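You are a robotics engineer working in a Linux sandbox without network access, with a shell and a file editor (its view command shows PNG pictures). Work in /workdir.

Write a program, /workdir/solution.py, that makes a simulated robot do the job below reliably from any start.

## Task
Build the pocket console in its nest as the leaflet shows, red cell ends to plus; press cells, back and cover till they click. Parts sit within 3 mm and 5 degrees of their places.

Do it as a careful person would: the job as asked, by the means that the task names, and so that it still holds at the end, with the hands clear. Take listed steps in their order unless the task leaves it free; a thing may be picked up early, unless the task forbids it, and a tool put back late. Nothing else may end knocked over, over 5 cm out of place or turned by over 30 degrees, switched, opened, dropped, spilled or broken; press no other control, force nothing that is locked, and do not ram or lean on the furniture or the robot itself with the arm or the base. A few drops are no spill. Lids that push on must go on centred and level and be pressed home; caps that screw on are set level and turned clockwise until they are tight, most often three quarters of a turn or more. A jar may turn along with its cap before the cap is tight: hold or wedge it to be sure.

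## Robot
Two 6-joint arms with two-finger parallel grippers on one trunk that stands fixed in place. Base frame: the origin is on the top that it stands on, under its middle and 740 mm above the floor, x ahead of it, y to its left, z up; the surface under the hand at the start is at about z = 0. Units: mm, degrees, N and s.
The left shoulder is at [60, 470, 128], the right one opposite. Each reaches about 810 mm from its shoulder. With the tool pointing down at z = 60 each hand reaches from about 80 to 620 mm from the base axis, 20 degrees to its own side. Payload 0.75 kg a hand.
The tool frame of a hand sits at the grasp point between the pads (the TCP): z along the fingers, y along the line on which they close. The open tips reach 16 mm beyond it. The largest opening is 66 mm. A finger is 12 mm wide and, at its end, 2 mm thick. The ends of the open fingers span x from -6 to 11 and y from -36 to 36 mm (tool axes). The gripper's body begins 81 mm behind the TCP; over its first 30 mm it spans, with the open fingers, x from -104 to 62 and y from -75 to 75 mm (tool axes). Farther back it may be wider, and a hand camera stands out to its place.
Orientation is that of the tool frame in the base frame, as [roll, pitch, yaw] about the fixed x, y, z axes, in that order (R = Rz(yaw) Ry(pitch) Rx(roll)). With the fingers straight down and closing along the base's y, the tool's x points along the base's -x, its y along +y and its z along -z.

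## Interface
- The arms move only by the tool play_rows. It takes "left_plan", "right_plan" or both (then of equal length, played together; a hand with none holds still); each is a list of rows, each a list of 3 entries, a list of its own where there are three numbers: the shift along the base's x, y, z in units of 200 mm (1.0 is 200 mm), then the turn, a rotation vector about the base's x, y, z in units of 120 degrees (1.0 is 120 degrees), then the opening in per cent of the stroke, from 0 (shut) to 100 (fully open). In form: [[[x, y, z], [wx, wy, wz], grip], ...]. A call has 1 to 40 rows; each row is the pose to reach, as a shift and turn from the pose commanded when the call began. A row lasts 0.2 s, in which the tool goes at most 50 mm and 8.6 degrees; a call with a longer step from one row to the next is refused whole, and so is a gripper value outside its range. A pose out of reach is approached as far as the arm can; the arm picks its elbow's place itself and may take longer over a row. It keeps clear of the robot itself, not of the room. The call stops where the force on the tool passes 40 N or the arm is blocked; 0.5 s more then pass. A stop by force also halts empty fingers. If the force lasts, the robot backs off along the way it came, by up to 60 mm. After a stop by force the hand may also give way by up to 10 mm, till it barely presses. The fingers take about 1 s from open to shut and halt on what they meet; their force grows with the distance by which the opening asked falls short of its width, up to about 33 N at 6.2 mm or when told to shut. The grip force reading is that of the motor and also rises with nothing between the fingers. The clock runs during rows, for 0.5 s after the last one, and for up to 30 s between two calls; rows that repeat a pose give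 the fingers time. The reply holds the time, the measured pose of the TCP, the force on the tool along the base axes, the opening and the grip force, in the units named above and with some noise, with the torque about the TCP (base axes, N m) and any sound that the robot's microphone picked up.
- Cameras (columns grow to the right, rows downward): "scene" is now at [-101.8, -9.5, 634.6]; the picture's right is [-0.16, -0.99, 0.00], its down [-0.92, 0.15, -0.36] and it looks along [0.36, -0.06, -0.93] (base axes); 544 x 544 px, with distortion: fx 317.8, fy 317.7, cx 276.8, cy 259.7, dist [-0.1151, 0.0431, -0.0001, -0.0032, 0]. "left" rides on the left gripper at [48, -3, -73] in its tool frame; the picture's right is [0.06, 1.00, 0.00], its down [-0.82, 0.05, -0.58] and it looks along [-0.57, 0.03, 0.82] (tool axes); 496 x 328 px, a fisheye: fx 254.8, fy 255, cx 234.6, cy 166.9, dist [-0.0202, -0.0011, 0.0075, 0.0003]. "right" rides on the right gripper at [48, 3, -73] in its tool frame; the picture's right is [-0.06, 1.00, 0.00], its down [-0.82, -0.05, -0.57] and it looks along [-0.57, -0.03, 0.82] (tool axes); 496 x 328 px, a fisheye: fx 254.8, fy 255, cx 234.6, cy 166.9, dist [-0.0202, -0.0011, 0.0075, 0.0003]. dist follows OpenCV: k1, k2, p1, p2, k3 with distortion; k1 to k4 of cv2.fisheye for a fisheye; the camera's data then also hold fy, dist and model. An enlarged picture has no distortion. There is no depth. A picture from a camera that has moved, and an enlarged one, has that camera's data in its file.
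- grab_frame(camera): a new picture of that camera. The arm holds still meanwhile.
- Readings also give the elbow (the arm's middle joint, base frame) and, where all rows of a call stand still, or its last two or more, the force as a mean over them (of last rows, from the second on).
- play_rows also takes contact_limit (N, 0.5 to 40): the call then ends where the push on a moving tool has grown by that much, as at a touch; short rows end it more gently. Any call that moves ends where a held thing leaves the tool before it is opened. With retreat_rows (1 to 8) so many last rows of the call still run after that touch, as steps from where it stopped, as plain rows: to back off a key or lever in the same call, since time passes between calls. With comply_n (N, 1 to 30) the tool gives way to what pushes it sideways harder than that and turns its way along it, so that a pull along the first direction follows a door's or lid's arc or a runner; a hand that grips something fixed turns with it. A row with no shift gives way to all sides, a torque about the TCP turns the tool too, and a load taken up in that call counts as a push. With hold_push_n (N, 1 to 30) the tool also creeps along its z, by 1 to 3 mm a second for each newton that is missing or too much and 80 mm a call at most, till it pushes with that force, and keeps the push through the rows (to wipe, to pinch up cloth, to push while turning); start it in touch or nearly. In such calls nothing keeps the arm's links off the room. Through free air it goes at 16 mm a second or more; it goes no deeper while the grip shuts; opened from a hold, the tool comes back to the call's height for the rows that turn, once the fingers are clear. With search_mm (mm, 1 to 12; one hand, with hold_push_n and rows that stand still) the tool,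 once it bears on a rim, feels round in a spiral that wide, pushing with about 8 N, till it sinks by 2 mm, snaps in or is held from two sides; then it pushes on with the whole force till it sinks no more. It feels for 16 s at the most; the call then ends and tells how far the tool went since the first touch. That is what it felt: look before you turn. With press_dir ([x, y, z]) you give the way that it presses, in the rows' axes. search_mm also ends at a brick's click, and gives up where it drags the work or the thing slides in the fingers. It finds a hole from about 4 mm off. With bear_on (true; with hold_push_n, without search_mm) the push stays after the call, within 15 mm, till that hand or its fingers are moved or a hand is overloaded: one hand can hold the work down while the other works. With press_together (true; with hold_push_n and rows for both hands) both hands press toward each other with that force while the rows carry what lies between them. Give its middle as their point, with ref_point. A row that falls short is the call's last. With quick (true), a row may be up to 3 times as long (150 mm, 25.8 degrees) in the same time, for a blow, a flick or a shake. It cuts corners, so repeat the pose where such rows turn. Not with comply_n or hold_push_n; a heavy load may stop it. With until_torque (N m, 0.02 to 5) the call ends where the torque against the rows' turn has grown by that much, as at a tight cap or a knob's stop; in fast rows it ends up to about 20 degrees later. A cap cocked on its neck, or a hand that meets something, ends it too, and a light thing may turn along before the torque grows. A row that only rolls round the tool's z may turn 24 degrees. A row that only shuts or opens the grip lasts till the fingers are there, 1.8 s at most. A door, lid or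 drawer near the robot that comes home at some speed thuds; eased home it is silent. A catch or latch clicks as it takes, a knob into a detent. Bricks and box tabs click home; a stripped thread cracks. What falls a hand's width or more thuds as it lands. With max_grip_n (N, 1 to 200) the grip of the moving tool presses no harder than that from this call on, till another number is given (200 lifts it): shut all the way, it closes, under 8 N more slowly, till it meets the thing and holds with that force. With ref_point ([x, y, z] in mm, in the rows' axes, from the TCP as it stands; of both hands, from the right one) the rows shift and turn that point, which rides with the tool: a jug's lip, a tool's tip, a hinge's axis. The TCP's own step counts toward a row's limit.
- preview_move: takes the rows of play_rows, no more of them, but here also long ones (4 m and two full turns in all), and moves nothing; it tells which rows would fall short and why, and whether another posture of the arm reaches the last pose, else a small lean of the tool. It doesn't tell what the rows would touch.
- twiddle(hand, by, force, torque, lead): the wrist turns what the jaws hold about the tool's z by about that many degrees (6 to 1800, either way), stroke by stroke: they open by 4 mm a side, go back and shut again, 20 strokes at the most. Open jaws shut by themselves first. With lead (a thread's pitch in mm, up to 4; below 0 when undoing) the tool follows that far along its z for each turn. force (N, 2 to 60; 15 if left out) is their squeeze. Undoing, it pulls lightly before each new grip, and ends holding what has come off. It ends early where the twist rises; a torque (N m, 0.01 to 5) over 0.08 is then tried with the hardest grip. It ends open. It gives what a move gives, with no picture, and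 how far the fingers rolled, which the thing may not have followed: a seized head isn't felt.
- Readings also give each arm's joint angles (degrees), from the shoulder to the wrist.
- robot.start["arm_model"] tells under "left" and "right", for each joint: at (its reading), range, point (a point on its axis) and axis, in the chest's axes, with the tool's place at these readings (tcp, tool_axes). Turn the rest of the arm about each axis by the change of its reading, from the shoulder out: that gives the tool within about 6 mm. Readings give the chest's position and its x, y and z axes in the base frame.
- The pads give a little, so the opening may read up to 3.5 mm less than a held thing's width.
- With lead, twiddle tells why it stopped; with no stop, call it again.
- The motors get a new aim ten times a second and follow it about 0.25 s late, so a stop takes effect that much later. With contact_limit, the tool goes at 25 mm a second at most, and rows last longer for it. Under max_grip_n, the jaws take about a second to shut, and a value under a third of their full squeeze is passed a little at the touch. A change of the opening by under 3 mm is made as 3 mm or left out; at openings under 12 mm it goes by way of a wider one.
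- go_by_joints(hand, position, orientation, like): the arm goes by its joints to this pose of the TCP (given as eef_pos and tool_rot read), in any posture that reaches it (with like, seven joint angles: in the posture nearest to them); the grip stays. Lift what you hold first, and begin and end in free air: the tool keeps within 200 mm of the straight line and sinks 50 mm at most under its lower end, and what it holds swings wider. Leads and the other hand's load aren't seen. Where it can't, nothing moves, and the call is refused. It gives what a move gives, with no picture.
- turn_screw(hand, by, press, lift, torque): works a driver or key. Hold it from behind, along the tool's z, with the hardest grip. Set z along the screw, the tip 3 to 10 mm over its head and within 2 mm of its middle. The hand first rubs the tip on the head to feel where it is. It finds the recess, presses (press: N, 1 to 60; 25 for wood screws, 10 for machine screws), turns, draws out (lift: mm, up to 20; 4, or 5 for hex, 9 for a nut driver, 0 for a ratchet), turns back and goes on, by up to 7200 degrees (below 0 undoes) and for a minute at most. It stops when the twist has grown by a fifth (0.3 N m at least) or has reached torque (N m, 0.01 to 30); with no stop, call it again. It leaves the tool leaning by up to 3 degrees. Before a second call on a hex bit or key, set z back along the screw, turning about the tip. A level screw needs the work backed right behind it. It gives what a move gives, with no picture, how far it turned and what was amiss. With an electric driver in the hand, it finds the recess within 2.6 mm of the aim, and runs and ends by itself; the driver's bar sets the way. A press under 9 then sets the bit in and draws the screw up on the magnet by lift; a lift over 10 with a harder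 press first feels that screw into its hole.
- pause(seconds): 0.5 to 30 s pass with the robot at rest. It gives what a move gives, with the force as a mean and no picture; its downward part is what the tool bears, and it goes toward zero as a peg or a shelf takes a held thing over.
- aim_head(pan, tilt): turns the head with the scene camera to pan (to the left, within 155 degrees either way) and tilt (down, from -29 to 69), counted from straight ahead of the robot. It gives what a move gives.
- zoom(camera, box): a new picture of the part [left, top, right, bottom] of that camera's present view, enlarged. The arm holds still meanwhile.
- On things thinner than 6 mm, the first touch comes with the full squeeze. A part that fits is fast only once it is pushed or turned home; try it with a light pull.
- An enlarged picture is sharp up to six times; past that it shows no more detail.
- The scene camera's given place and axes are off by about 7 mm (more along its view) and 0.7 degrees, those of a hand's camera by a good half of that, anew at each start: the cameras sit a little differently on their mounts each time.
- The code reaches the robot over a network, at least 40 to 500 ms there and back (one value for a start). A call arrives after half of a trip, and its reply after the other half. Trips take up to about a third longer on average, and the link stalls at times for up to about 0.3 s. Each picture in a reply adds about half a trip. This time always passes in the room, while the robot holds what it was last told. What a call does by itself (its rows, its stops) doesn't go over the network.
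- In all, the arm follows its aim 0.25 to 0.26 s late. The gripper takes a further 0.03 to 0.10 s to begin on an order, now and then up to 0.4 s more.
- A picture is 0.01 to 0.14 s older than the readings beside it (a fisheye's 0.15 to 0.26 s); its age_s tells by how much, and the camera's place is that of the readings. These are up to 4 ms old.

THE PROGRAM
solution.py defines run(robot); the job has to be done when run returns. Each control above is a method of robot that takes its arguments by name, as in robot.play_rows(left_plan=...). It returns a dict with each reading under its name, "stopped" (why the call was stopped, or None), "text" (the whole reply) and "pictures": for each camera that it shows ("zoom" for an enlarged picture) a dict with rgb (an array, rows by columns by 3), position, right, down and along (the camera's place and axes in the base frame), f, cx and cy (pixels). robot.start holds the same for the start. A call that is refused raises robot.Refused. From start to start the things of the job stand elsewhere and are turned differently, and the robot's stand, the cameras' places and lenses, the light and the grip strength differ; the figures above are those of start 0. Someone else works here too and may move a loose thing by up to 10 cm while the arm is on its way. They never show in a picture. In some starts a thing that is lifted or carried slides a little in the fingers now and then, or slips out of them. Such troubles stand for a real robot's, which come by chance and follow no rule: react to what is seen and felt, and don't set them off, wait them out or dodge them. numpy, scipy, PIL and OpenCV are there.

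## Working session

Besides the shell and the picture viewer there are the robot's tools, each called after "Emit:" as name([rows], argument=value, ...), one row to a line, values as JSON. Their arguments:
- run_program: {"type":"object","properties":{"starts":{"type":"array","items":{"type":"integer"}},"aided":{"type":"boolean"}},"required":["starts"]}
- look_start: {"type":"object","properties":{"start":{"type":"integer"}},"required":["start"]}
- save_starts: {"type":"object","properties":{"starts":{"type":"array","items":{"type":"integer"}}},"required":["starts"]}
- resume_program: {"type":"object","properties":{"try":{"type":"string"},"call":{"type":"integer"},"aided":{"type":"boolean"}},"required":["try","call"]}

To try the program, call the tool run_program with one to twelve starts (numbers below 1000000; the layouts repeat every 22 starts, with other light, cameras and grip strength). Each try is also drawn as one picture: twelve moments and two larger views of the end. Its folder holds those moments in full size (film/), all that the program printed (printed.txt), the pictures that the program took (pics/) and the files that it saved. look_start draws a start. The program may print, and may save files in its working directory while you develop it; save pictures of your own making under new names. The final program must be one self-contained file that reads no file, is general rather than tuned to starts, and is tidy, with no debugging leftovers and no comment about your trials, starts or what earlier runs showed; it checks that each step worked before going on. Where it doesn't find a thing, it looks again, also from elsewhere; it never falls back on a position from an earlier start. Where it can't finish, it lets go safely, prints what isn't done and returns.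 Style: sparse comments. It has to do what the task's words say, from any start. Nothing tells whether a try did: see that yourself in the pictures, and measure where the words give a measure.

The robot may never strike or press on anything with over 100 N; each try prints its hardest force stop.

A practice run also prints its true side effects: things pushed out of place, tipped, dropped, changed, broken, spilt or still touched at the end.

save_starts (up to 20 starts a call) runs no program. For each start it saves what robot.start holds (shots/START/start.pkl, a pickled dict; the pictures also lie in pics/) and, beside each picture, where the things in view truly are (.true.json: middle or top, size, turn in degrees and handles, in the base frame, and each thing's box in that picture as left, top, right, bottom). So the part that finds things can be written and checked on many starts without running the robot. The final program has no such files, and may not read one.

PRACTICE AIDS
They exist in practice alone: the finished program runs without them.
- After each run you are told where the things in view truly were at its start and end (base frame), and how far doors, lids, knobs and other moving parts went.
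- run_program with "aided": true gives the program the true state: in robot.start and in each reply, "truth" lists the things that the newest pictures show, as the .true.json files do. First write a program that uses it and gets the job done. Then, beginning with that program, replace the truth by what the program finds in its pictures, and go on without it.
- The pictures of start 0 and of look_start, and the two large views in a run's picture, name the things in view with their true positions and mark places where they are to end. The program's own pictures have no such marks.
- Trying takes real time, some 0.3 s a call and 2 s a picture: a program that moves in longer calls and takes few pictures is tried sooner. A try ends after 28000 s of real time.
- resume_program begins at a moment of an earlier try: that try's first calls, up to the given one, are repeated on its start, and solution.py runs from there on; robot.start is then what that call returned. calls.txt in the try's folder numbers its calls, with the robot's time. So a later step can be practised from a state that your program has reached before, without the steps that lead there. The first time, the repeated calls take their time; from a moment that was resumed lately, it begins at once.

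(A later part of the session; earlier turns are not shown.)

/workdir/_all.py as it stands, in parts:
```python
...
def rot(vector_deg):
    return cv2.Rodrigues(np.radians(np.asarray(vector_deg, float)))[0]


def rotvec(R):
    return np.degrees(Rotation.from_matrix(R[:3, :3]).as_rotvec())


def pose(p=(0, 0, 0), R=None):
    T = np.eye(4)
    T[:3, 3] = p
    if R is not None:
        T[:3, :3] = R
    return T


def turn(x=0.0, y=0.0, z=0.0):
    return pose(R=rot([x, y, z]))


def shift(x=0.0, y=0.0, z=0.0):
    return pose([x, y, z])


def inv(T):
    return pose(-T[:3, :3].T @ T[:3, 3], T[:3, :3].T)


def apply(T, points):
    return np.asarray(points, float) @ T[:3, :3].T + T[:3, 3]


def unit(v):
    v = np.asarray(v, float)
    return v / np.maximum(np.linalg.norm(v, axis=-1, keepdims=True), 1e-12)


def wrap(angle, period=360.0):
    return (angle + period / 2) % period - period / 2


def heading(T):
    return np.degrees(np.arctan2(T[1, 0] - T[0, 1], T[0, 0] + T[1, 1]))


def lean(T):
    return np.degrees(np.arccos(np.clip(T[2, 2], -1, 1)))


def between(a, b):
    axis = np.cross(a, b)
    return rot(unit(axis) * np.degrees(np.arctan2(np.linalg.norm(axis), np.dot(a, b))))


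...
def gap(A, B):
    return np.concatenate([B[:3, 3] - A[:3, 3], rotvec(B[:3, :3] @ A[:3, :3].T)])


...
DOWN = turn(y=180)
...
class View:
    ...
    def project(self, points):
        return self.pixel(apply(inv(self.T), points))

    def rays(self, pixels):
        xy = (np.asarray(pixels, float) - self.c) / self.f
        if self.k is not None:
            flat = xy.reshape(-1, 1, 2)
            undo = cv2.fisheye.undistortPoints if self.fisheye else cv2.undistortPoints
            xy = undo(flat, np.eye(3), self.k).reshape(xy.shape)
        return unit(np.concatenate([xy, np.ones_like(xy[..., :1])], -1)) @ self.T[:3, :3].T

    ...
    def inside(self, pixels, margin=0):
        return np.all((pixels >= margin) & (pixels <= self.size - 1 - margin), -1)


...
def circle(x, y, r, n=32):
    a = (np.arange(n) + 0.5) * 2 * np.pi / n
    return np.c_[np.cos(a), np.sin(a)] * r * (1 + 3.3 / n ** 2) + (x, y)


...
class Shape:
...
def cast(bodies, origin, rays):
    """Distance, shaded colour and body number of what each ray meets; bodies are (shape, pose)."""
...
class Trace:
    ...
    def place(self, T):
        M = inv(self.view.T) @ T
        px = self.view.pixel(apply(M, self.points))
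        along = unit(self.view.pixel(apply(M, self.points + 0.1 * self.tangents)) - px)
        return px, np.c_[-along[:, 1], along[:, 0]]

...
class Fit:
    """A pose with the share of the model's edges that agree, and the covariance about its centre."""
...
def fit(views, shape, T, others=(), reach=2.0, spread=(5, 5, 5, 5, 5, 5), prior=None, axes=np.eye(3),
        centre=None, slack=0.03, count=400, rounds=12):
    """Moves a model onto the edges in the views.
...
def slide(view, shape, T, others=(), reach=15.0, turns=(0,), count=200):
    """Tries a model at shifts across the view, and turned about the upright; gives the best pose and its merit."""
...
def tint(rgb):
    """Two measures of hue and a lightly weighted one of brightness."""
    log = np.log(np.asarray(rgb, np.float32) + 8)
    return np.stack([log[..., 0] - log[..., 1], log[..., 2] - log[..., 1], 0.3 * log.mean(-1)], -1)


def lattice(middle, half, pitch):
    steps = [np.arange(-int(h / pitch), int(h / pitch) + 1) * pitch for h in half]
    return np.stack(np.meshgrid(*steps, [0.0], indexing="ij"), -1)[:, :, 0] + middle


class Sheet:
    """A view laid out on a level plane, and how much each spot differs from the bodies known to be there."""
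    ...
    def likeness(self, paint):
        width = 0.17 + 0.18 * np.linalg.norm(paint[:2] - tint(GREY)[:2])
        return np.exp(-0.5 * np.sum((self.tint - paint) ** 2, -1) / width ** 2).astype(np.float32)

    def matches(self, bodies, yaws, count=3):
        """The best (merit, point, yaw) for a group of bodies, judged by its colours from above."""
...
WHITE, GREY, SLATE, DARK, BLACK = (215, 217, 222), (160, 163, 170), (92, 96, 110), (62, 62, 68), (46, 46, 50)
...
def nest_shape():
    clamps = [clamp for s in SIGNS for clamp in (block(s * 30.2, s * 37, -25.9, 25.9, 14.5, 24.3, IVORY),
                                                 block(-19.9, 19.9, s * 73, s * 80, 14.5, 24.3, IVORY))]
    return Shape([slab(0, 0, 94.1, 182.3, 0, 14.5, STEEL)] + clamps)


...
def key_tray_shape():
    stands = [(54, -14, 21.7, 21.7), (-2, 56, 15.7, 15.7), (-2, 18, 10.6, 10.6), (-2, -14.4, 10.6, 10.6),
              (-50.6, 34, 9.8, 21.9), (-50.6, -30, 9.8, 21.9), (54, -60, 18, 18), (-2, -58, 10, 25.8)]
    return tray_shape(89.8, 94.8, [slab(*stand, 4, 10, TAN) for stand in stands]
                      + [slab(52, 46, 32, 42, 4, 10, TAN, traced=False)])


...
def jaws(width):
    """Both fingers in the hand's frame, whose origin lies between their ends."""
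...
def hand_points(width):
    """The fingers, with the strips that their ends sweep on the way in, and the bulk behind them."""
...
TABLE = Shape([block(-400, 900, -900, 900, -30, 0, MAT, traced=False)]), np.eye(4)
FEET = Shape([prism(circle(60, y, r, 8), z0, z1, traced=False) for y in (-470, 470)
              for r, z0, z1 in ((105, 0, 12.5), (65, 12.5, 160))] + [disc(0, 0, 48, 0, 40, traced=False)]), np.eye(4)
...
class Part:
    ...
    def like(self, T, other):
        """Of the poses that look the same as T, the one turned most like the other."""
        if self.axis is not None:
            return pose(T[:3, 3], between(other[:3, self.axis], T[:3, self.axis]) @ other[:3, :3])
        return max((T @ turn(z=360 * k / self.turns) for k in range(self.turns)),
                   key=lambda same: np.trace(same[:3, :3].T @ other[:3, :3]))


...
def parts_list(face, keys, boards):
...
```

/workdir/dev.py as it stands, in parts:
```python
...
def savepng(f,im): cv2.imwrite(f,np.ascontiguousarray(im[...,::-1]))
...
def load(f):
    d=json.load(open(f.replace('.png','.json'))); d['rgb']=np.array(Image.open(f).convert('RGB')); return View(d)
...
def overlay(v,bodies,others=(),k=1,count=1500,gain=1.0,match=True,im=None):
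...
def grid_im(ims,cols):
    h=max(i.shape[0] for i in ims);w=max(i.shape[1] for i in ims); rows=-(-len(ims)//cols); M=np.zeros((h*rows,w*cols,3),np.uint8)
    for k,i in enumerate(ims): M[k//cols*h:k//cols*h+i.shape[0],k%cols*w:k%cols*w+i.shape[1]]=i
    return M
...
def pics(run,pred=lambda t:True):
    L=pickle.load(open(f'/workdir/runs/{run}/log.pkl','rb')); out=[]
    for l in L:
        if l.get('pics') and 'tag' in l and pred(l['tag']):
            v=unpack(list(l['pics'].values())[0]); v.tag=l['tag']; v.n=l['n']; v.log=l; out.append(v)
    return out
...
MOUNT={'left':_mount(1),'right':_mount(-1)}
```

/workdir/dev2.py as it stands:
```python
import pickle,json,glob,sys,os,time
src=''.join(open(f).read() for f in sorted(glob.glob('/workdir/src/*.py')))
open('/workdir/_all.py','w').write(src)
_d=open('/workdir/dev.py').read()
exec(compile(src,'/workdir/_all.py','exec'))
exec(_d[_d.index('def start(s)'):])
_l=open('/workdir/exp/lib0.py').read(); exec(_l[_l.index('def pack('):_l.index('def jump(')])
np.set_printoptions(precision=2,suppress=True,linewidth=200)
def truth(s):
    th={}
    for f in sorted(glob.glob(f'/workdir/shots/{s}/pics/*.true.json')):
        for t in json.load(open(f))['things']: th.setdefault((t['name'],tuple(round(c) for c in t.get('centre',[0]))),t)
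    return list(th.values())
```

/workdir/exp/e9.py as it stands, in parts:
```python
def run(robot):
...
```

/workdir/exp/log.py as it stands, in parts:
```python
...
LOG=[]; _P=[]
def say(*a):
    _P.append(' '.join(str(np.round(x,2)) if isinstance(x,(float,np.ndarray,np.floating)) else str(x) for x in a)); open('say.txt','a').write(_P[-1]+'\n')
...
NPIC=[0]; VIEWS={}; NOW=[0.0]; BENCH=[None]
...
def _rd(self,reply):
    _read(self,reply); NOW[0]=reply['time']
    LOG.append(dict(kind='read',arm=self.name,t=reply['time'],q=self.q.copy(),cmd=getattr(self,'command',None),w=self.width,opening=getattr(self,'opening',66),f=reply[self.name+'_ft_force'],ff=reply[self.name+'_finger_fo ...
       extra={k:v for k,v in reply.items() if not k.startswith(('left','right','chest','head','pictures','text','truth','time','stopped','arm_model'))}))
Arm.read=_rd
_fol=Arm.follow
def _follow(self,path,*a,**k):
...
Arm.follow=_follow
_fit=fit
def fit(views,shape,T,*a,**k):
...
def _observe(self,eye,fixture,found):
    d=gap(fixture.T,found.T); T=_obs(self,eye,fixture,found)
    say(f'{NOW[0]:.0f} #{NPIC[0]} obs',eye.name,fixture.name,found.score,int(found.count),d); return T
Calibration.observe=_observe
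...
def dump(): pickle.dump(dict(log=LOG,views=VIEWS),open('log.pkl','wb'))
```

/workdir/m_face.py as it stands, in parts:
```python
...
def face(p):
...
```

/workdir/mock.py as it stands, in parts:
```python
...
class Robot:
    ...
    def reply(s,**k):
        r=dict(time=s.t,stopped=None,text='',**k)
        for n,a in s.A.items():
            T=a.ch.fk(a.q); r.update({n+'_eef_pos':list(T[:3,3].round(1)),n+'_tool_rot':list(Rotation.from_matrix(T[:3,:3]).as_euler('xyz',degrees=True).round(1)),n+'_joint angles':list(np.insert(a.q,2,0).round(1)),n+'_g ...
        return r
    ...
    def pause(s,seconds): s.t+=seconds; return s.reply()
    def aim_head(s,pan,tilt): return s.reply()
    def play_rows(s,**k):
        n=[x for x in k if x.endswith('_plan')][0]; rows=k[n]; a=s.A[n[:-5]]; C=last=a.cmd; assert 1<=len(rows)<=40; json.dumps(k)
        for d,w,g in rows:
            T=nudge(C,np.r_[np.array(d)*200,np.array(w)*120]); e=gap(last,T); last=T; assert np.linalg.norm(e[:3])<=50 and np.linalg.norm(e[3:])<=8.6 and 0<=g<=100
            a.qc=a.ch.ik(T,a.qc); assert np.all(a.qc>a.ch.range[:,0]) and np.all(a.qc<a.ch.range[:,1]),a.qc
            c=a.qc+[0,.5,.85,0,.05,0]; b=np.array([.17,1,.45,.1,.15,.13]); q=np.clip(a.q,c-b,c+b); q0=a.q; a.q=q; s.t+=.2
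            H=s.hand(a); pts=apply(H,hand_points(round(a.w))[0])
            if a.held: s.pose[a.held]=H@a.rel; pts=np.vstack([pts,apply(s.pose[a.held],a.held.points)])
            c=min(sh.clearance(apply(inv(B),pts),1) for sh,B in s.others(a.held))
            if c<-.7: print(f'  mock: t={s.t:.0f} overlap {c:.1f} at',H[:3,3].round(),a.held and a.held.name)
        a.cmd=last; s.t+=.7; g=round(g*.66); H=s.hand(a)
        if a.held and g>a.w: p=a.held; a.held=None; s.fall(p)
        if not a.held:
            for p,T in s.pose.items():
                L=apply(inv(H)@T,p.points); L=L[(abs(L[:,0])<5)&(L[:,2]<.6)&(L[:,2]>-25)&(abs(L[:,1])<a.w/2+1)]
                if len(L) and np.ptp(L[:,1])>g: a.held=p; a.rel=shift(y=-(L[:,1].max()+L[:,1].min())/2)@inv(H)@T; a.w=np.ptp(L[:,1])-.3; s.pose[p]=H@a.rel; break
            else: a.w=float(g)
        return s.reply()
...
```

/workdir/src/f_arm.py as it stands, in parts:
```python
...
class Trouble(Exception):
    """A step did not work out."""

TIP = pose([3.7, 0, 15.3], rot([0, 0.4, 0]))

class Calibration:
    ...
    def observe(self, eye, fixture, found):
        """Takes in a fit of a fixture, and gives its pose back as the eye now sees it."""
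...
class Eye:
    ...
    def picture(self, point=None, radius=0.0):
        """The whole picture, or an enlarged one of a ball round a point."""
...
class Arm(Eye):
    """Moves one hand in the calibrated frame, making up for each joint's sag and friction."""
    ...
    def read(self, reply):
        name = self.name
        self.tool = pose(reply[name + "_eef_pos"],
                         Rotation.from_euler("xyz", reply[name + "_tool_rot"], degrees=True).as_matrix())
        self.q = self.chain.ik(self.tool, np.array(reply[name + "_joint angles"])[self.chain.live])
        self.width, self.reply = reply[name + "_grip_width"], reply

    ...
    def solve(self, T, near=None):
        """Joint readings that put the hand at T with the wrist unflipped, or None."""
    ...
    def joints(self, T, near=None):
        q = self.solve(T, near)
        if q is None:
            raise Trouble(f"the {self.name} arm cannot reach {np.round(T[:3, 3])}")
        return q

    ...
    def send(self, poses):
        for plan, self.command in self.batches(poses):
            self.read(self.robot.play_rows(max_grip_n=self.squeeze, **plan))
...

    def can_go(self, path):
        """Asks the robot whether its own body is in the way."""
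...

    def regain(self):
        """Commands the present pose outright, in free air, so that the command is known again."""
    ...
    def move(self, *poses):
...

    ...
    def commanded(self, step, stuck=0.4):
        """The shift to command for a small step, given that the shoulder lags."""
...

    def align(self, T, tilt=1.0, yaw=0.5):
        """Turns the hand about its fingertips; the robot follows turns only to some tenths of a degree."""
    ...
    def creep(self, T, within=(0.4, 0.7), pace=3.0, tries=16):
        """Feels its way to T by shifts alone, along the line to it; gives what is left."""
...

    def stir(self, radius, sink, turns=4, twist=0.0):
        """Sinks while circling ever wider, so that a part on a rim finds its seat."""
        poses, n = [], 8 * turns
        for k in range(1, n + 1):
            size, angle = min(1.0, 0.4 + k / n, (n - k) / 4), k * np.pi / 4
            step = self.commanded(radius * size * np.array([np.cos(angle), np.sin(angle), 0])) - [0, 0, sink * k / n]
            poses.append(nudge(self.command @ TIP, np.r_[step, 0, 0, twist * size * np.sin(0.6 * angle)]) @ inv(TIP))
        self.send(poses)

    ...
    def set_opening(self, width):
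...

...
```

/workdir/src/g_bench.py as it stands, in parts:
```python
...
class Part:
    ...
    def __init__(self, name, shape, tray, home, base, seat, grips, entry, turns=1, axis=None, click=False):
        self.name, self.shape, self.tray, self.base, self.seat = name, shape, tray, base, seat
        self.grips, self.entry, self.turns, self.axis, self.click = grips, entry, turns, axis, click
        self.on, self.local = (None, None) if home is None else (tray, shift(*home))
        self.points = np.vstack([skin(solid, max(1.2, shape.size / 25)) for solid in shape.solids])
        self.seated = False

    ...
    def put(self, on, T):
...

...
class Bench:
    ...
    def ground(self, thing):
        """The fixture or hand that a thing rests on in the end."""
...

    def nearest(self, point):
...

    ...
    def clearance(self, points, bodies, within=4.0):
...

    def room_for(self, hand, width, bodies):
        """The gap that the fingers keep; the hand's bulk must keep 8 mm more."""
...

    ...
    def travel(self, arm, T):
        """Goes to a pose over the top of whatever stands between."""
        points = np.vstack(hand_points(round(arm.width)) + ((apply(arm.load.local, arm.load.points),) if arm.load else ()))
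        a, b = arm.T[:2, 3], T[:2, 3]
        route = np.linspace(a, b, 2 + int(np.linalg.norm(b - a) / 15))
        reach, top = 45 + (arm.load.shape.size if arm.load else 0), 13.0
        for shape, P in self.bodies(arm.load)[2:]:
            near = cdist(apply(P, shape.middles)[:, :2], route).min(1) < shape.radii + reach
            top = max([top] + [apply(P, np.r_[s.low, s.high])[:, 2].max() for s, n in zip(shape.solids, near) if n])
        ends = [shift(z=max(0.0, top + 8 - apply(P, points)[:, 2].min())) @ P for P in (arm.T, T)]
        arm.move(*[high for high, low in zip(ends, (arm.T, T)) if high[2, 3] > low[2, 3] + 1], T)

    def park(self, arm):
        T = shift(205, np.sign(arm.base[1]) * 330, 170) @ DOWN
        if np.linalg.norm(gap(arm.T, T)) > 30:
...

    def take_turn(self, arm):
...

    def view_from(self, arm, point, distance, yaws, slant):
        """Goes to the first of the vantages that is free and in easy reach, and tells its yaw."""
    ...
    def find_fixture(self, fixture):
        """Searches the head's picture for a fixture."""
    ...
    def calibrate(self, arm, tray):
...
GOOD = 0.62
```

```bash
cd /workdir && cat > src/g_pose.py <<'E'


# ---------------------------------------------------------------- how a loose part lies

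def attitudes(part):
    """Rotations that cover the ways in which a part can come to rest."""
    found = []
    for tilt in np.arange(0, 181, 15 if part.shape.size < 20 else 90):
        flat = tilt in (0, 180)
        if flat or tilt == 90 or part.axis == 2 or part.turns == 4:
            ways = [0] if flat else np.linspace(0, 360, int(20 * np.sin(np.radians(tilt))) + 1, endpoint=False)
            spins = [0] if part.axis == 2 else np.arange(0, 360 / part.turns, 15 if flat else 90)
            found += [turn(z=way) @ turn(y=tilt) @ turn(z=spin) for way in ways for spin in spins]
    return found


def meet(eyes, points, prior):
    """The place nearest to the lines from the eyes through the points."""
    across = [np.eye(3) - np.outer(unit(p - eye), unit(p - eye)) for eye, p in zip(eyes, points)]
    return np.linalg.solve(sum(across) + 0.003 * np.eye(3), sum(a @ eye for a, eye in zip(across, eyes)) + 0.003 * prior)


class Outline:
    """Where a view shows something new in a part's colours."""

    def __init__(self, view, part, point, bodies):
        size = part.shape.size
        self.shape, self.sheet = part.shape, Sheet(view, bodies, point, (2.1 * size,) * 2, size / 18)
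        paints = {solid.colour or GREY for solid in part.shape.solids}
        self.mask = self.sheet.novelty * np.max([self.sheet.likeness(tint(paint)) for paint in paints], 0) ** 0.5

    def overlap(self, T):
        """How well the part's outline at T covers it, at the best shift, and that shift."""
        sheet, size = self.sheet, self.mask.shape
        distance = cast([(self.shape, T)], sheet.eye, sheet.rays.reshape(-1, 3))[0].reshape(size)
        own = (distance < sheet.distance + 3).astype(np.float32)
        near = cv2.dilate(own, np.ones((9, 9), np.uint8))
        padded = np.pad(self.mask, 7)
        both, around = (cv2.matchTemplate(padded, kernel, cv2.TM_CCORR) for kernel in (own, near))
        share = both / (own.sum() + around - both + 1e-6)
        k = np.unravel_index(share.argmax(), share.shape)
        return share[k], np.r_[np.array(k) - 7, 0] * sheet.pitch


def recognise(views, part, point, around):
    """Finds a part's pose near a point, from views of several sides."""
    shape, ranked = part.shape, []
    outlines = [Outline(view, part, point, around(view)) for view in views]
    for R in attitudes(part):
        shares, shifts = zip(*(outline.overlap(shift(*point) @ R @ shift(*-shape.middle)) for outline in outlines))
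        middle = meet([view.T[:3, 3] for view in views], point + np.array(shifts), point)
        ranked.append((np.mean(shares), shift(*middle) @ R @ shift(*-shape.middle)))
    ranked.sort(key=lambda entry: -entry[0])
    tried, fits = [], []
    for share, T in ranked:
        if len(tried) == 6 or share < max(0.25, ranked[0][0] - 0.15):
            break
        if all(np.linalg.norm(gap(other, part.like(T, other))[3:]) > 22 for other in tried):
            tried.append(T)
            fits.append(fit(views, shape, T, around, 0.12 * shape.size, (3, 3, 3, 12, 12, 12), slack=0.25, count=150))
    return max(fits, key=lambda found: found.score, default=Fit(shift(*point)))
E
cat > t10.py <<'E'
from dev2 import *
import os
class Fx: pass
def groups(run,side,tag):
    G=[]
    for v in pics(run,lambda t:t[0]==side and t[1]==tag):
        if v.tag[2]=='wide': G.append([])
        G[-1].append(v)
    return G
NAMES={'orange key':'round orange keycap','teal key':'round teal keycap','cross key':'cross keycap','speaker':'small speaker'}
def data10(run):
    P,poses=pickle.load(open('keys.pkl','rb')); fx=[Fx(),Fx(),Fx()]; fx[0].T=shift(170,-30); fx[1].T=shift(140,-265); fx[2].T=shift(140,200)
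    parts=parts_list(*fx); V=[]
    bodies=[TABLE,FEET,(key_tray_shape(),fx[1].T),(nest_shape(),fx[0].T)]+[(p.shape,p.T) for p in parts if p.on is fx[1]]
    for k,gr in enumerate(groups(run,'right','keys')):
        M=shift(140,-265,0)@inv(poses[run,gr[0].n])
        for v in gr: v.T=M@v.T; v.own=[(jaws(66),v.T@inv(MOUNT['right'])@TIP)]; v.g=k; V.append(v)
    return parts,V,(lambda v:bodies+v.own)
if __name__=='__main__':
    ims=[]; rng=np.random.default_rng(0)
    for run in('010_start17','010_start7'):
        parts,V,around=data10(run); tr={t['name']:t for t in truth(int(run[9:]))}
        for p in parts:
            if p.name not in NAMES: continue
            t=tr[NAMES[p.name]]; c=np.array(t['centre']); W={v.g:v for v in V if v.tag[2]==NAMES[p.name] and v.inside(v.project(c),60)}
            for pair in ((1,3),(0,6),(5,7),(1,2)):
                if not all(g in W for g in pair): continue
                vs=[W[g] for g in pair]; t0=time.time(); F=recognise(vs,p,c+rng.normal(size=3)*1.0,around)
                print(run,p.name,pair,'%.2f'%F.score,int(F.count),apply(F.T,p.shape.middle)-c,'tilt %.0f/%d'%(lean(F.T),t['tilt']),F.T[:3,2],'yaw %.0f/%d'%(wrap(heading(F.T),90),wrap(t['yaw'],90)),'%.1fs'%(time.time()-t0))
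                if pair==(1,3) or pair==(0,6): ims+=[cv2.resize(overlay(v,[(p.shape,F.T)],around(v),count=150,gain=1.5),(200,200)) for v in vs]
    savepng('v/a.png',grid_im(ims,8))
E
rm -f v/a.png; python t10.py
```

```text
010_start17 speaker (1, 3) 0.80 289 [0.97 0.83 1.35] tilt 22/24 [0.03 0.37 0.93] yaw -24/-17 1.1s
010_start17 speaker (0, 6) 0.62 267 [1.64 0.12 0.85] tilt 157/24 [ 0.19 -0.34 -0.92] yaw -30/-17 1.1s
010_start17 speaker (1, 2) 0.72 527 [1.03 0.36 1.39] tilt 23/24 [0.01 0.39 0.92] yaw -29/-17 1.0s
010_start17 teal key (1, 3) 0.79 217 [0.41 1.29 0.88] tilt 73/71 [ 0.01 -0.96  0.29] yaw -3/0 0.9s
010_start17 teal key (0, 6) 0.58 268 [ 0.65  0.79 -0.03] tilt 73/71 [-0.01 -0.96  0.29] yaw -3/0 1.0s
010_start17 teal key (5, 7) 0.52 245 [0.54 0.97 0.16] tilt 74/71 [-0.02 -0.96  0.27] yaw 4/0 1.1s
010_start17 teal key (1, 2) 0.60 267 [ 1.21  1.37 -1.18] tilt 73/71 [ 0.02 -0.96  0.29] yaw -0/0 0.9s
010_start17 orange key (1, 3) 0.66 263 [-0.25 -0.05  0.98] tilt 73/71 [0.21 0.93 0.3 ] yaw -10/-12 1.0s
010_start17 orange key (0, 6) 0.57 132 [ 0.5  -0.44  0.65] tilt 73/71 [0.21 0.93 0.29] yaw -13/-12 1.0s
010_start17 orange key (5, 7) 0.81 274 [ 0.15  0.27 -0.16] tilt 73/71 [0.2  0.94 0.29] yaw -17/-12 1.0s
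010_start17 orange key (1, 2) 0.83 141 [ 3.3   2.39 -4.56] tilt 73/71 [0.2  0.93 0.3 ] yaw -8/-12 1.0s
010_start17 cross key (0, 6) 0.58 219 [ 0.68 -0.02 -0.18] tilt 1/0 [ 0.02 -0.    1.  ] yaw -24/8 1.2s
010_start17 cross key (5, 7) 0.29 111 [-2.05  0.51 -0.62] tilt 170/0 [ 0.08 -0.15 -0.99] yaw 27/8 1.3s
010_start7 speaker (1, 3) 0.55 513 [ 0.63  0.06 -0.05] tilt 32/32 [-0.05 -0.52  0.85] yaw -7/36 1.0s
010_start7 speaker (0, 6) 0.58 254 [ 0.21  0.25 -1.54] tilt 166/32 [-0.04  0.24 -0.97] yaw 44/36 1.1s
010_start7 speaker (5, 7) 0.54 512 [ 0.41 -0.1   0.43] tilt 32/32 [ 0.13 -0.52  0.84] yaw 17/36 1.2s
010_start7 speaker (1, 2) 0.45 300 [ 3.91  1.8  -3.48] tilt 105/32 [ 0.97 -0.03 -0.25] yaw 6/36 1.0s
010_start7 teal key (1, 3) 0.53 165 [ 0.95 -0.25  2.68] tilt 176/0 [-0.07  0.02 -1.  ] yaw -0/11 1.1s
010_start7 teal key (5, 7) 0.35 237 [0.23 0.49 1.62] tilt 82/0 [ 0.95 -0.27  0.15] yaw -15/11 1.0s
010_start7 orange key (1, 3) 0.81 116 [-1.75 -0.08  1.95] tilt 3/0 [0.05 0.02 1.  ] yaw 5/21 1.2s
010_start7 orange key (0, 6) 0.80 294 [ 0.59  0.03 -0.43] tilt 2/0 [0.01 0.03 1.  ] yaw 2/21 1.1s
010_start7 orange key (5, 7) 0.80 270 [ 0.43  0.13 -0.39] tilt 2/0 [ 0.   -0.03  1.  ] yaw 3/21 1.0s
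010_start7 orange key (1, 2) 0.50 154 [ 3.61  1.25 -0.47] tilt 58/0 [-0.81 -0.27  0.52] yaw 19/21 1.1s
010_start7 cross key (1, 3) 0.64 181 [0.25 0.32 0.2 ] tilt 42/42 [0.67 0.   0.74] yaw -32/-37 1.1s
010_start7 cross key (5, 7) 0.64 184 [ 0.35 -0.01  0.12] tilt 40/42 [ 0.64 -0.01  0.77] yaw 8/-37 1.2s
```

View /workdir/v/a.png

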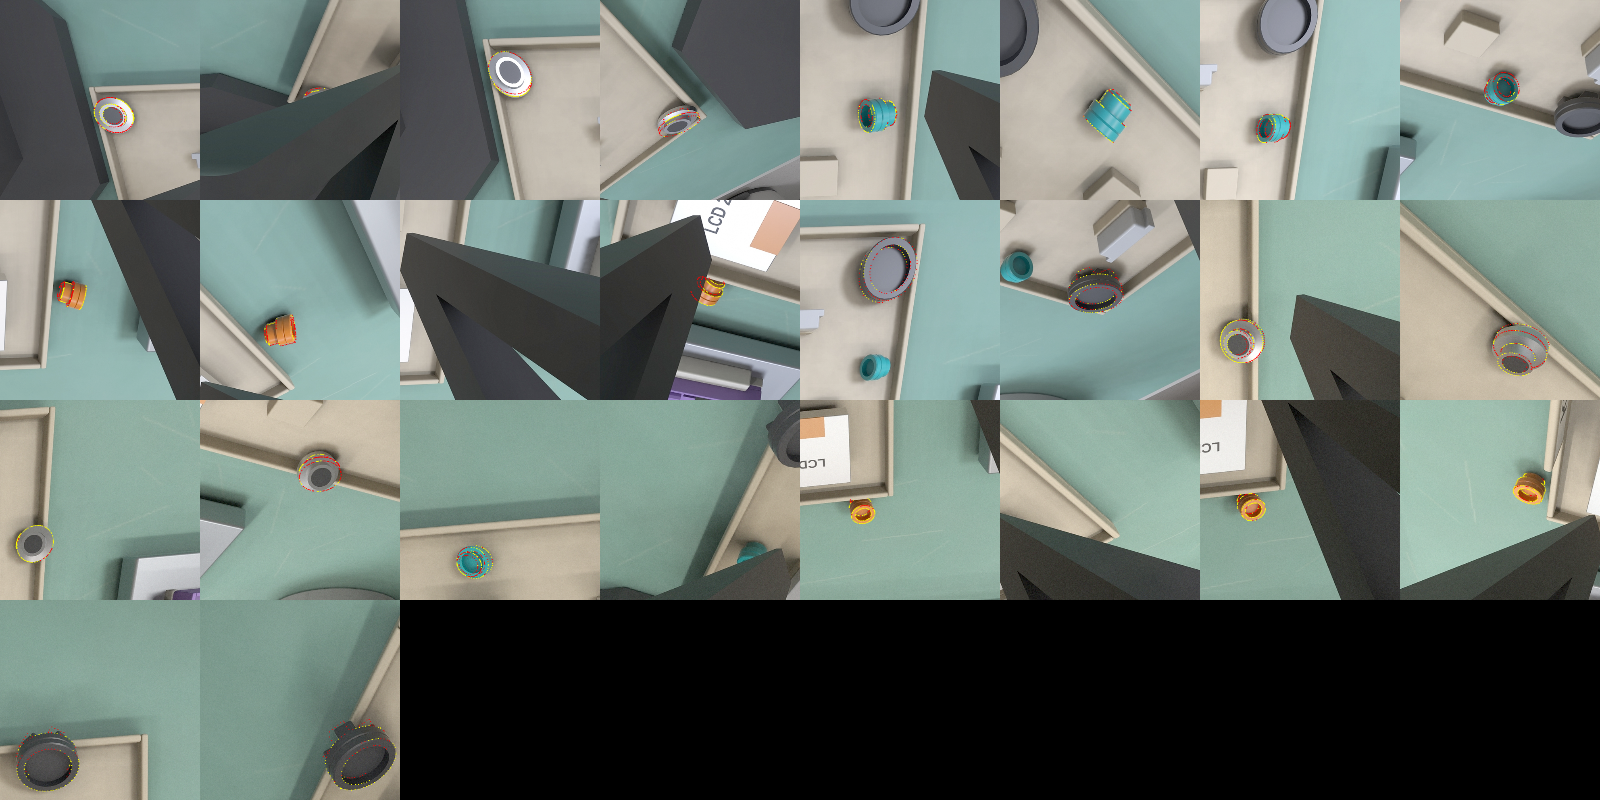

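```bash
cd /workdir && git init -q . 2>/dev/null; printf 'runs\nshots\nmockrun\nv\npics\nstart0\n*.pkl\n__pycache__\n' > .gitignore; git add -A >/dev/null 2>&1; git commit -qm "before job layer" 2>&1 | tail -1
mv src/g_pose.py src/e_pose.py
python - <<'E'
s=open('src/f_arm.py').read()
s=s.replace('''    def stir(self''','''    def sink(self, T, pace=1.3):
        """Goes straight down to T, or until something bears the hand; gives the height that is left."""
        heights, lead = [self.T[2, 3] - T[2, 3]], np.zeros(3)
        while heights[-1] > 0.25 and (len(heights) < 4 or heights[-4] - heights[-1] > 0.6):
            miss = np.clip(gap(self.T, T)[:3], -1, 1) * [1, 1, 0]
            step = self.commanded(1.2 * miss - lead - [0, 0, min(pace, heights[-1] + 0.4)])
            self.send([shift(*step) @ self.command] * 2)
            heights, lead = heights + [self.T[2, 3] - T[2, 3]], 0.7 * miss
        return heights[-1]

    def stir(self''')
open('src/f_arm.py','w').write(s)
s=open('src/g_bench.py').read()
s=s.replace('''        arm.move(*[high for high, low in zip(ends, (arm.T, T)) if high[2, 3] > low[2, 3] + 1], T)
''','''        arm.move(*[high for high, low in zip(ends, (arm.T, T)) if high[2, 3] > low[2, 3] + 1], T)
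        if arm.lost:
            arm.regain()
''')
s=s.replace("self.seated = False","self.seated, self.hold = False, None")
open('src/g_bench.py','w').write(s)
E
cat > src/h_parts.py <<'E'


# ---------------------------------------------------------------- finding and measuring parts

class Finder(Bench):
    def arm_for(self, point):
        return self.left if point[1] > max(self.face.T[1, 3] + 90, 40) else self.right

    def glance(self, arm, point):
        """Checks the hand against the fixture next to a point."""
        fixture = self.nearest(point)
        view = arm.picture()
        found = fit([view], fixture.shape, fixture.T, self.around(fixture), 2.0, (2, 2, 1.5, 1, 1, 1),
                    centre=apply(inv(fixture.T), point))
        if found.score < GOOD or found.count < 40:
            return False
        self.calibration.observe(arm, fixture, found)
        return True

    def spots(self, view, part, middle, half, pitch, count):
        sheet = Sheet(view, self.around(part)(view), middle, (half, half), pitch)
        yaws = [0] if part.axis == 2 or part.turns == 4 else np.arange(0, 360 / part.turns, 10)
        found = sheet.matches([(part.shape, shift(*-part.shape.middle))], yaws, count)
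        return [(merit, point) for merit, point, _ in found if merit > 0.1]

    def candidates(self, part, last):
        """Places where a part may be: near its last, as the head sees the bench, and as the hands do."""
        if last is not None:
            yield last
        fixtures = sorted(self.fixtures, key=lambda f: np.linalg.norm(f.T[:3, 3] - (part.tray.T[:3, 3] if last is None else last)))
        for fixture in fixtures:
            self.park(self.left)
            self.park(self.right)
            middle = fixture.T[:3, 3] + [0, 0, 10 if fixture is not self.face else 20]
            for _, point in self.spots(self.head.picture(middle, 160), part, middle, 150, 1.2, 2):
                yield point
        for fixture in fixtures:
            for x, y in ((0, 0), (-60, -60), (60, -60), (60, 60), (-60, 60)):
                middle = fixture.T[:3, 3] + [x, y, 10]
                arm = self.arm_for(middle)
                self.take_turn(arm)
                self.view_from(arm, middle, 220, YAWS + (180 if x < 0 else 0), 20)
                for _, point in self.spots(arm.picture(), part, middle, 110, 1.0, 1):
                    yield point

    def study(self, part, point):
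        """Looks at a place from several sides, and takes note of the part if it is there."""
        arm, size = self.arm_for(point), part.shape.size
        self.take_turn(arm)
        arm.set_opening(66)
        views, points, yaws = [], [], []
        for slant in (15, 50, 50):
            order = sorted(YAWS, key=lambda yaw: -min([100] + [abs(wrap(yaw - other)) for other in yaws[1:]]))
            yaws.append(self.view_from(arm, point, 100 + 2 * size, order, slant))
            self.glance(arm, point)
            view = arm.picture(point, 2 * size + (14 if views else 30))
            seen = self.spots(view, part, point, 2 * size + (8 if views else 24), size / 14, 1)
            if seen:
                views.append(view)
                points.append(seen[0][1])
                point = meet([view.T[:3, 3] for view in views], points, point)
            elif not views:
                return False
        found = recognise(views, part, point, self.around(part))
        if found.score < GOOD - 0.1 or len(views) < 2:
            return False
        part.put(self.nearest(point), found.T)
        return True

    def locate(self, part):
        last = part.middle if self.ground(part) is not None else None
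        part.on = None
        for point in self.candidates(part, last):
            try:
                if self.study(part, point):
                    return
            except Trouble:
                continue
        raise Trouble(f"the {part.name} was not found")

    def measure(self, arm, part, spread, axes=np.eye(3), reach=5.0):
        """Fits a part that is about where it is thought to be; None if it is not made out there."""
        shape, around = part.shape, self.around(part)
        views = [arm.picture(part.middle, shape.size + reach + 4) if shape.size < 50 else arm.picture()]
        best = Fit(part.T)
        for wide in (False, True):
            T = slide(views[0], shape, part.T, around(views[0]), reach, (-6, 0, 6))[0] if wide else part.T
            found = fit(views, shape, T, around, 1.5, spread, part.T, axes)
            best = max(best, found, key=lambda f: f.score)
            if best.score > GOOD + 0.12:
                break
        return best if best.score > GOOD - 0.1 and best.count > 15 else None


YAWS = np.array([0, 30, -30, 60, -60, 90, -90, 120, -120, 150, -150, 180])
E
cat > src/i_job.py <<'E'


# ---------------------------------------------------------------- handling

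PITCHES = (0, 10, -10, 20, -20, 32, -32, 45, -45, 60, -60, 75, -75, 90, -90, 105, -105, 120, -120, 135, -135, 150, -150)


def slant(hand):
    return 180 - lean(hand)


class Builder(Finder):
    def reachable(self, arm, hand):
        return all(arm.solve(T) is not None for T in (hand, hand @ shift(z=-25)))

    def swing(self, arm, hand):
        """A small cost for hands that are tilted, or turned far from the arm's own direction."""
        q = arm.solve(hand)
        return 0.02 * slant(hand) + 0.002 * abs(q[5]) + 0.01 * max(0.0, abs(q[5]) - 140)

    def seating(self, arm, part, hold, width):
        """The cost and pose, on its base, of the best way to seat a part that is held so; or None."""
        best, bodies = None, self.bodies(part)
        for spin in np.arange(0, 360, 15 if part.axis == 2 else 360 / part.turns):
            seat = part.seat @ turn(z=spin)
            hand = part.base.T @ seat @ inv(hold)
            if slant(hand) < 25 and self.reachable(arm, hand):
                room = self.room_for(hand, round(width) + 3, bodies)
                cost = self.swing(arm, hand) - min(room, 2.0)
                if room > -0.3 and (best is None or cost < best[0]):
                    best = cost, seat
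        return best

    def resting(self, arm, part, hold, width):
        """The pose in which to lay a held part on its tray as nearly upright as may be; or None."""
        bodies, tray, options = self.bodies(part), part.tray, []
        ball = np.c_[circle(0, 0, part.shape.size + 1, 12), np.full(12, 3.0)]
        spots = [apply(tray.T, spot) for spot in lattice([0, 0, 4.0], (72, 72), 6.0).reshape(-1, 3)]
        raised = [(shape, T) for shape, T in bodies if shape is not tray.shape]
        raised.append((Shape([s for s in tray.shape.solids if s.middle[2] > 4]), tray.T))
        spots.sort(key=lambda spot: -self.clearance(np.vstack([ball, [0, 0, 3]]) + spot, raised[2:], 8.0)
                   + 0.02 * np.linalg.norm(spot - tray.T[:3, 3] - [20, 40, 0]))
        upright = pose(R=between(hold[:3, 2], [0, 0, -1.0]))
        lacking = rotvec(upright)
        for allowed in (50, 44, 38, 30, 20):
            tipped = pose(R=rot(lacking * min(1.0, allowed / max(np.linalg.norm(lacking), 1e-6))))
            for spot in spots[:2]:
                for yaw in YAWS:
                    hand = turn(z=yaw) @ DOWN @ tipped
                    points = apply(hand @ hold, part.points)
                    hand = shift(*spot - [*apply(hand @ hold, part.shape.middle)[:2], points[:, 2].min()]) @ hand
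                    if self.reachable(arm, hand):
                        room = self.room_for(hand, round(width) + 4, bodies)
                        if room > 0.3:
                            options.append((self.swing(arm, hand) - min(room, 2.0), hand @ hold))
            if options:
                return min(options, key=lambda option: option[0])[1]
        return None

    def choose_grasp(self, arm, part):
        """The grip, the hand's pose on the part and the opening that serve best."""
        bodies, options, best = self.bodies(part), [], None
        for rank, grip in enumerate(part.grips):
            for pitch in PITCHES:
                if part.shape.clearance(apply(grip.hand(0 if grip.sides is None else grip.sides[0], pitch),
                                              hand_points(grip.width + 1.0)[0]), 1.0) < 0:
                    continue
                for side in grip.sides or range(0, 360, 15):
                    hand = part.T @ grip.hand(side, pitch)
                    if slant(hand) < 52:
                        options.append((0.4 * rank + 0.03 * abs(pitch) + 0.02 * slant(hand), grip, side, pitch))
        seatings = {}
        for least, grip, side, pitch in sorted(options, key=lambda option: option[0]):
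            if best and least - 4.5 > best[0]:
                break
            local = grip.hand(side, pitch)
            hand = part.T @ local
            if not self.reachable(arm, hand):
                continue
            room, spare = max((min(self.room_for(hand, round(grip.width) + spare, bodies), 2.5) - loss, spare)
                              for spare, loss in ((8, 0.0), (4, 0.8)))
            if room < -0.4:
                continue
            key = grip, pitch, side if part.axis != 2 else 0
            if key not in seatings:
                seatings[key] = self.seating(arm, part, inv(local), grip.width)
            cost = least + self.swing(arm, hand) - 0.02 * slant(hand) - room + (seatings[key] or [2.0])[0]
            if (best is None or cost < best[0]) and arm.can_go([arm.joints(hand)]):
                best = cost, grip, local, round(grip.width) + spare
        if best is None:
            raise Trouble(f"there is no way to take hold of the {part.name}")
        return best[1:]

    def pick(self, arm, part):
        grip, local, opening = self.choose_grasp(arm, part)

        def hand(back):
            return part.T @ local @ shift(z=-back)

        self.take_turn(arm)
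        arm.opening = min(66, opening + 14)
        self.travel(arm, hand(24))
        self.glance(arm, part.middle)
        before, found = part.T, self.measure(arm, part, (6, 6, 0.4, 1.5, 1.5, 6))
        if found is None:
            raise Lost(f"the {part.name} is not where it was")
        part.put(part.on, part.like(found.T, before) if part.axis is not None else found.T)
        arm.opening = min(66, opening)
        arm.align(hand(0))
        arm.creep(hand(10), (0.8, 2.0), 6.0)
        arm.align(hand(0))
        left = arm.creep(hand(0), (0.5, 0.45))
        if np.linalg.norm(left) > 1.3:
            raise Trouble(f"the fingers did not get round the {part.name}")
        arm.squeeze = part.squeeze
        arm.set_opening(0)
        if not -4 < arm.width - grip.width < 1.5:
            arm.set_opening(opening)
            raise Lost(f"the {part.name} was not gripped")
        part.put(arm, part.T)
        part.local[1, 3] -= apply(part.local, [0, 0, grip.height])[1]
        arm.load, arm.span = part, grip.width
        arm.creep(shift(z=5) @ arm.T, (1.5, 2.0), tries=6)
        arm.move(shift(z=20) @ arm.T)

    def look_in_hand(self, arm):
        part = arm.load
        found = self.measure(arm, part, (2, 0.3, 0.4, 1, 4, 1), arm.T[:3, :3], 4.0)
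        if found is None:
            raise Trouble(f"the {part.name} is not seen in the hand")
        part.put(arm, found.T)

    def let_go(self, arm, on, spare=3):
        part, arm.load = arm.load, None
        part.put(on, part.T)
        arm.set_opening(arm.span + spare)
        arm.creep(arm.T @ shift(z=-7), (1.5, 2.0), 2.5, tries=7)
        arm.move(arm.T @ shift(z=-17))

    def set_down(self, arm):
        part = arm.load
        rest = self.resting(arm, part, part.local, arm.span)
        if rest is None:
            raise Trouble(f"there is no place to lay the {part.name} down")
        hand = rest @ inv(part.local)
        self.travel(arm, shift(z=16) @ hand)
        self.glance(arm, rest[:3, 3])
        arm.creep(shift(z=3) @ hand, (1.5, 1.5), 6.0)
        arm.sink(hand)
        self.let_go(arm, part.tray, 5)

    def seat(self, arm, seat):
        part = arm.load

        def hand(up):
            return shift(z=up) @ part.base.T @ seat @ inv(part.local)

        self.travel(arm, hand(part.entry + 16))
        for attempt in range(3):
            self.glance(arm, apply(part.base.T, seat[:3, 3]))
            self.look_in_hand(arm)
            arm.align(hand(0))
            arm.creep(hand(part.entry + 5), (0.7, 1.5), 6.0)
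            arm.align(hand(0), 1.0, min(1.0, 20 / part.shape.size))
            self.glance(arm, apply(part.base.T, seat[:3, 3]))
            arm.creep(hand(part.entry + 1.5), (0.3, 0.7))
            left = arm.sink(hand(0))
            for radius in (2.0, 3.5):
                if left > 1.0:
                    arm.stir(radius, 1.5)
                    left = arm.sink(hand(0))
            if left <= 1.0:
                return self.let_go(arm, part.base)
            arm.creep(hand(part.entry + 8), (2.0, 2.0), tries=8)
        raise Trouble(f"the {part.name} does not go into its seat")

    def sits(self, arm, part):
        """Looks whether a part lies in its place."""
        self.glance(arm, part.middle)
        found = self.measure(arm, part, (2, 2, 0.3, 5, 5, 4))
        if found is None:
            return False
        part.put(part.base, found.T)
        goal = part.base.T @ part.seat
        miss = gap(goal @ shift(*part.shape.middle), part.like(found.T, goal) @ shift(*part.shape.middle))
        return np.linalg.norm(miss[:3]) < 1.3 and np.linalg.norm(miss[3:]) < 4

    def fit_in(self, part):
        if self.ground(part) is None:
            self.locate(part)
        for attempt in range(5):
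            arm = self.arm_for(part.middle)
            self.pick(arm, part)
            self.look_in_hand(arm)
            seating = self.seating(arm, part, part.local, arm.span)
            if seating is None:
                self.set_down(arm)
                self.locate(part)
                continue
            self.seat(arm, seating[1])
            part.seated = self.sits(arm, part)
            return
E
python - <<'E'
s=open('/workdir/src/f_arm.py').read()
s=s.replace('''TIP = pose(''','''class Lost(Trouble):
    """A part is not where it was thought to be."""


TIP = pose(''',1)
open('/workdir/src/f_arm.py','w').write(s)
s=open('/workdir/src/g_bench.py').read()
s=s.replace("self.seated, self.hold = False, None","self.seated, self.squeeze = False, 15.0")
open('/workdir/src/g_bench.py','w').write(s)
s=open('/workdir/exp/log.py').read()
a=s.index('_fol=Arm.follow'); b=s.index('_fit=fit')
s=s[:a]+'''def _short(x):
    if isinstance(x,Fit): return f'Fit({x.score:.2f},{int(x.count)})'
    if isinstance(x,(Part,Fixture,Eye)): return x.name
    if isinstance(x,np.ndarray) and x.shape==(4,4): return f'<{x[0,3]:.1f} {x[1,3]:.1f} {x[2,3]:.1f} l{lean(x):.0f}>'
    if isinstance(x,np.ndarray): return str(x) if x.size<7 else '..'
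    if isinstance(x,(float,np.floating)): return f'{x:.2f}'
    if isinstance(x,(tuple,list)): return '('+' '.join(_short(y) for y in x[:7])+')'
    if isinstance(x,Grip): return f'grip{x.width}/{x.height}'
    return str(x)[:40]
DEPTH=[0]
def watch(cls,name,args=True):
    f=getattr(cls,name)
    def g(self,*a,**k):
        t0=NOW[0]; n0=len(LOG); DEPTH[0]+=1; r='?'
        try:
            r=f(self,*a,**k); return r
        except Exception as e: r='!! '+str(e); raise
        finally:
            DEPTH[0]-=1; calls=sum(l['kind']=='read' for l in LOG[n0:])
            say(f'{t0:4.0f}+{NOW[0]-t0:<3.0f}#{NPIC[0]:<3}'+' '*DEPTH[0]+name,*([_short(x) for x in a[:args if args is not True else 9]] if args else []),f'[{calls}]','->',r if isinstance(r,str) else _short(r))
            LOG.append(dict(kind='call',name=name,t0=t0,t=NOW[0],n0=n0,a=[x for x in a if isinstance(x,np.ndarray)]))
    setattr(cls,name,g)
for n in ('creep','sink','stir','push'): watch(Arm,n,1)
for n in ('study','locate','measure','choose_grasp','resting','pick','set_down','seat','sits','let_go','fit_in'): watch(Builder,n,2)
_lih=Builder.look_in_hand
def _look(self,arm):
    L=arm.load.local.copy(); _lih(self,arm); m=shift(*arm.load.shape.middle); say('     in hand moved',gap(L@m,arm.load.local@m),'width',arm.width)
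Builder.look_in_hand=_look
'''+s[b:]
s=s.replace("say(f'{NOW[0]:.0f} #{NPIC[0]} obs',eye.name,fixture.name,found.score,int(found.count),d); return T","say(f'{NOW[0]:4.0f}    #{NPIC[0]:<3}   obs',eye.name,fixture.name,found.score,int(found.count),d); return T")
s=s.replace("d=gap(fixture.T,found.T);","c=shift(*apply(inv(found.T),found.centre)); d=gap(fixture.T@c,found.T@c);")
s=s.replace("LOG.append(dict(kind='read',arm=self.name,t=reply['time'],q=self.q.copy(),","LOG.append(dict(kind='read',arm=self.name,t=reply['time'],q=self.q.copy(),T=self.T if self in self.calibration.slots else None,")
s=s.replace("Arm.read=_rd","Arm.read=_rd\nimport traceback")
s=s.replace("'stopped','arm_model'))}))","'stopped','arm_model'))}))\n    if LOG[-1]['extra'] or reply.get('stopped'): say('     EXTRA',LOG[-1]['extra'],reply.get('stopped'))")
open('/workdir/exp/log.py','w').write(s)
s=open('/workdir/mock.py').read()
s=s.replace("    def aim_head(","""    def go_by_joints(s,hand,position,orientation,like):
        a=s.A[hand]; a.cmd=pose(position,Rotation.from_euler('xyz',orientation,degrees=True).as_matrix()); s.t+=1; return s.reply()
    def aim_head(""")
s=s.replace("q=np.clip(a.q,c-b,c+b);","q=np.clip(a.q,c-b,c+b); q+=(c-q)*np.array([.1,.01,.15,.15,.15,.15]);")
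open('/workdir/mock.py','w').write(s)
E
cat > exp/e10.py <<'E'
def run(robot):
    try:
        b=Builder(robot)
        for f in (b.face,b.keys,b.boards): b.find_fixture(f)
        b.park(b.left); b.park(b.right)
        b.calibrate(b.right,b.keys)
        for p in b.parts:
            if p.on is None: b.locate(p)
        for p in b.parts[:NPARTS]: b.fit_in(p)
        b.park(b.right)
    except Exception: say(traceback.format_exc()[-900:])
    finally: dump()
NPARTS=9
E
cat > build.sh <<'E'
#!/bin/sh
cat src/*.py exp/log.py exp/$1.py > ${2:-solution.py}
E
chmod +x build.sh; ./build.sh e10 m.py; time python mock.py 17 m.py; cat mockrun/17/say.txt | cut -c1-150 | head -120
```

```text
bash: line 118: git: command not found
sim 113 real 23
   0    #2     obs scene face 0.88 496 [-6.41  1.27  8.68  0.5  -0.1   0.14]
   0    #4     obs scene key tray 0.79 503 [-3.09  2.81  8.2   0.14  0.31 -0.06]
   0    #6     obs scene board tray 0.96 478 [-1.86 -0.2  -1.33 -0.67  0.25  1.72]
  14    #10    obs right key tray 0.9 351 [ -9.19 -16.42   0.61  -2.24   2.32  -0.72]
  20    #11    obs right key tray 0.83 350 [ 1.22 -0.33 -0.2   0.1  -0.07 -0.05]
  23    #12    obs right face 0.95 507 [-2.83  2.14  0.52  0.23 -0.55  0.16]
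  28    #13    obs right face 0.92 389 [ 0.35  0.55 -0.04 -0.04 -0.02  0.06]
  35    #15    obs right key tray 0.72 274 [-0.55  0.15 -0.15 -0.03  0.13 -0.03]
  40    #17    obs right key tray 0.86 384 [-0.15 -0.19  0.16 -0.04  0.13 -0.04]
  51    #19    obs right key tray 0.97 570 [0.39 0.02 0.31 0.03 0.39 0.01]
  31+20 #20  study speaker [  67.6  -348.95   10.1 ] [4] -> True
  28+24 #20 locate speaker [5] -> None
  62    #22    obs right key tray 0.87 282 [ 0.33 -0.16  0.07  0.08 -0.07 -0.05]
  65    #24    obs right key tray 0.87 328 [0.23 0.02 0.06 0.02 0.01 0.02]
  73    #26    obs right key tray 0.88 575 [0.26 0.03 0.14 0.01 0.08 0.09]
  59+14 #27  study teal key [ 114.41 -187.14   10.01] [3] -> True
  51+22 #27 locate teal key [5] -> None
  82    #29    obs right key tray 0.81 283 [ 0.41 -0.39 -0.39 -0.13  0.14 -0.11]
  86    #31    obs right key tray 0.84 334 [ 0.09 -0.01  0.2   0.06 -0.05 -0.04]
  94    #33    obs right key tray 0.77 489 [-0.15  0.09 -0.02  0.01 -0.09  0.  ]
  79+15 #34  study orange key [ 187.89 -159.61   10.03] [3] -> True
  73+21 #34 locate orange key [4] -> None
 103    #36    obs right key tray 0.83 237 [ 0.04  0.08 -0.23 -0.05 -0.12  0.02]
 106    #38    obs right key tray 0.82 299 [-0.03  0.13  0.05  0.01 -0.05  0.03]
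 113    #40    obs right key tray 0.89 572 [-0.   -0.02  0.11  0.03  0.07  0.05]
 100+13 #41  study cross key [  71.4  -188.61   10.  ] [3] -> True
  94+19 #41 locate cross key [4] -> None
 113+0  #41   choose_grasp right speaker [0] -> !! there is no way to take hold of the speaker
 113+0  #41  pick right speaker [0] -> !! there is no way to take hold of the speaker
 113+0  #41 fit_in speaker [0] -> !! there is no way to take hold of the speaker
Traceback (most recent call last):
  File "/workdir/m.py", line 1708, in run
    for p in b.parts[:NPARTS]: b.fit_in(p)
                               ~~~~~~~~^^^
  File "/workdir/m.py", line 1671, in g
    r=f(self,*a,**k); return r
  File "/workdir/m.py", line 1620, in fit_in
    self.pick(arm, part)
    ~~~~~~~~~^^^^^^^^^^^
  File "/workdir/m.py", line 1671, in g
    r=f(self,*a,**k); return r
  File "/workdir/m.py", line 1522, in pick
    grip, local, opening = self.choose_grasp(arm, part)
                           ~~~~~~~~~~~~~~~~~^^^^^^^^^^^
  File "/workdir/m.py", line 1671, in g
    r=f(self,*a,**k); return r
  File "/workdir/m.py", line 1518, in choose_grasp
    raise Trouble(f"there is no way to take hold of the {part.name}")
Trouble: there is no way to take hold of the speaker

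real	0m23.692s
user	0m33.159s
sys	0m0.427s
```

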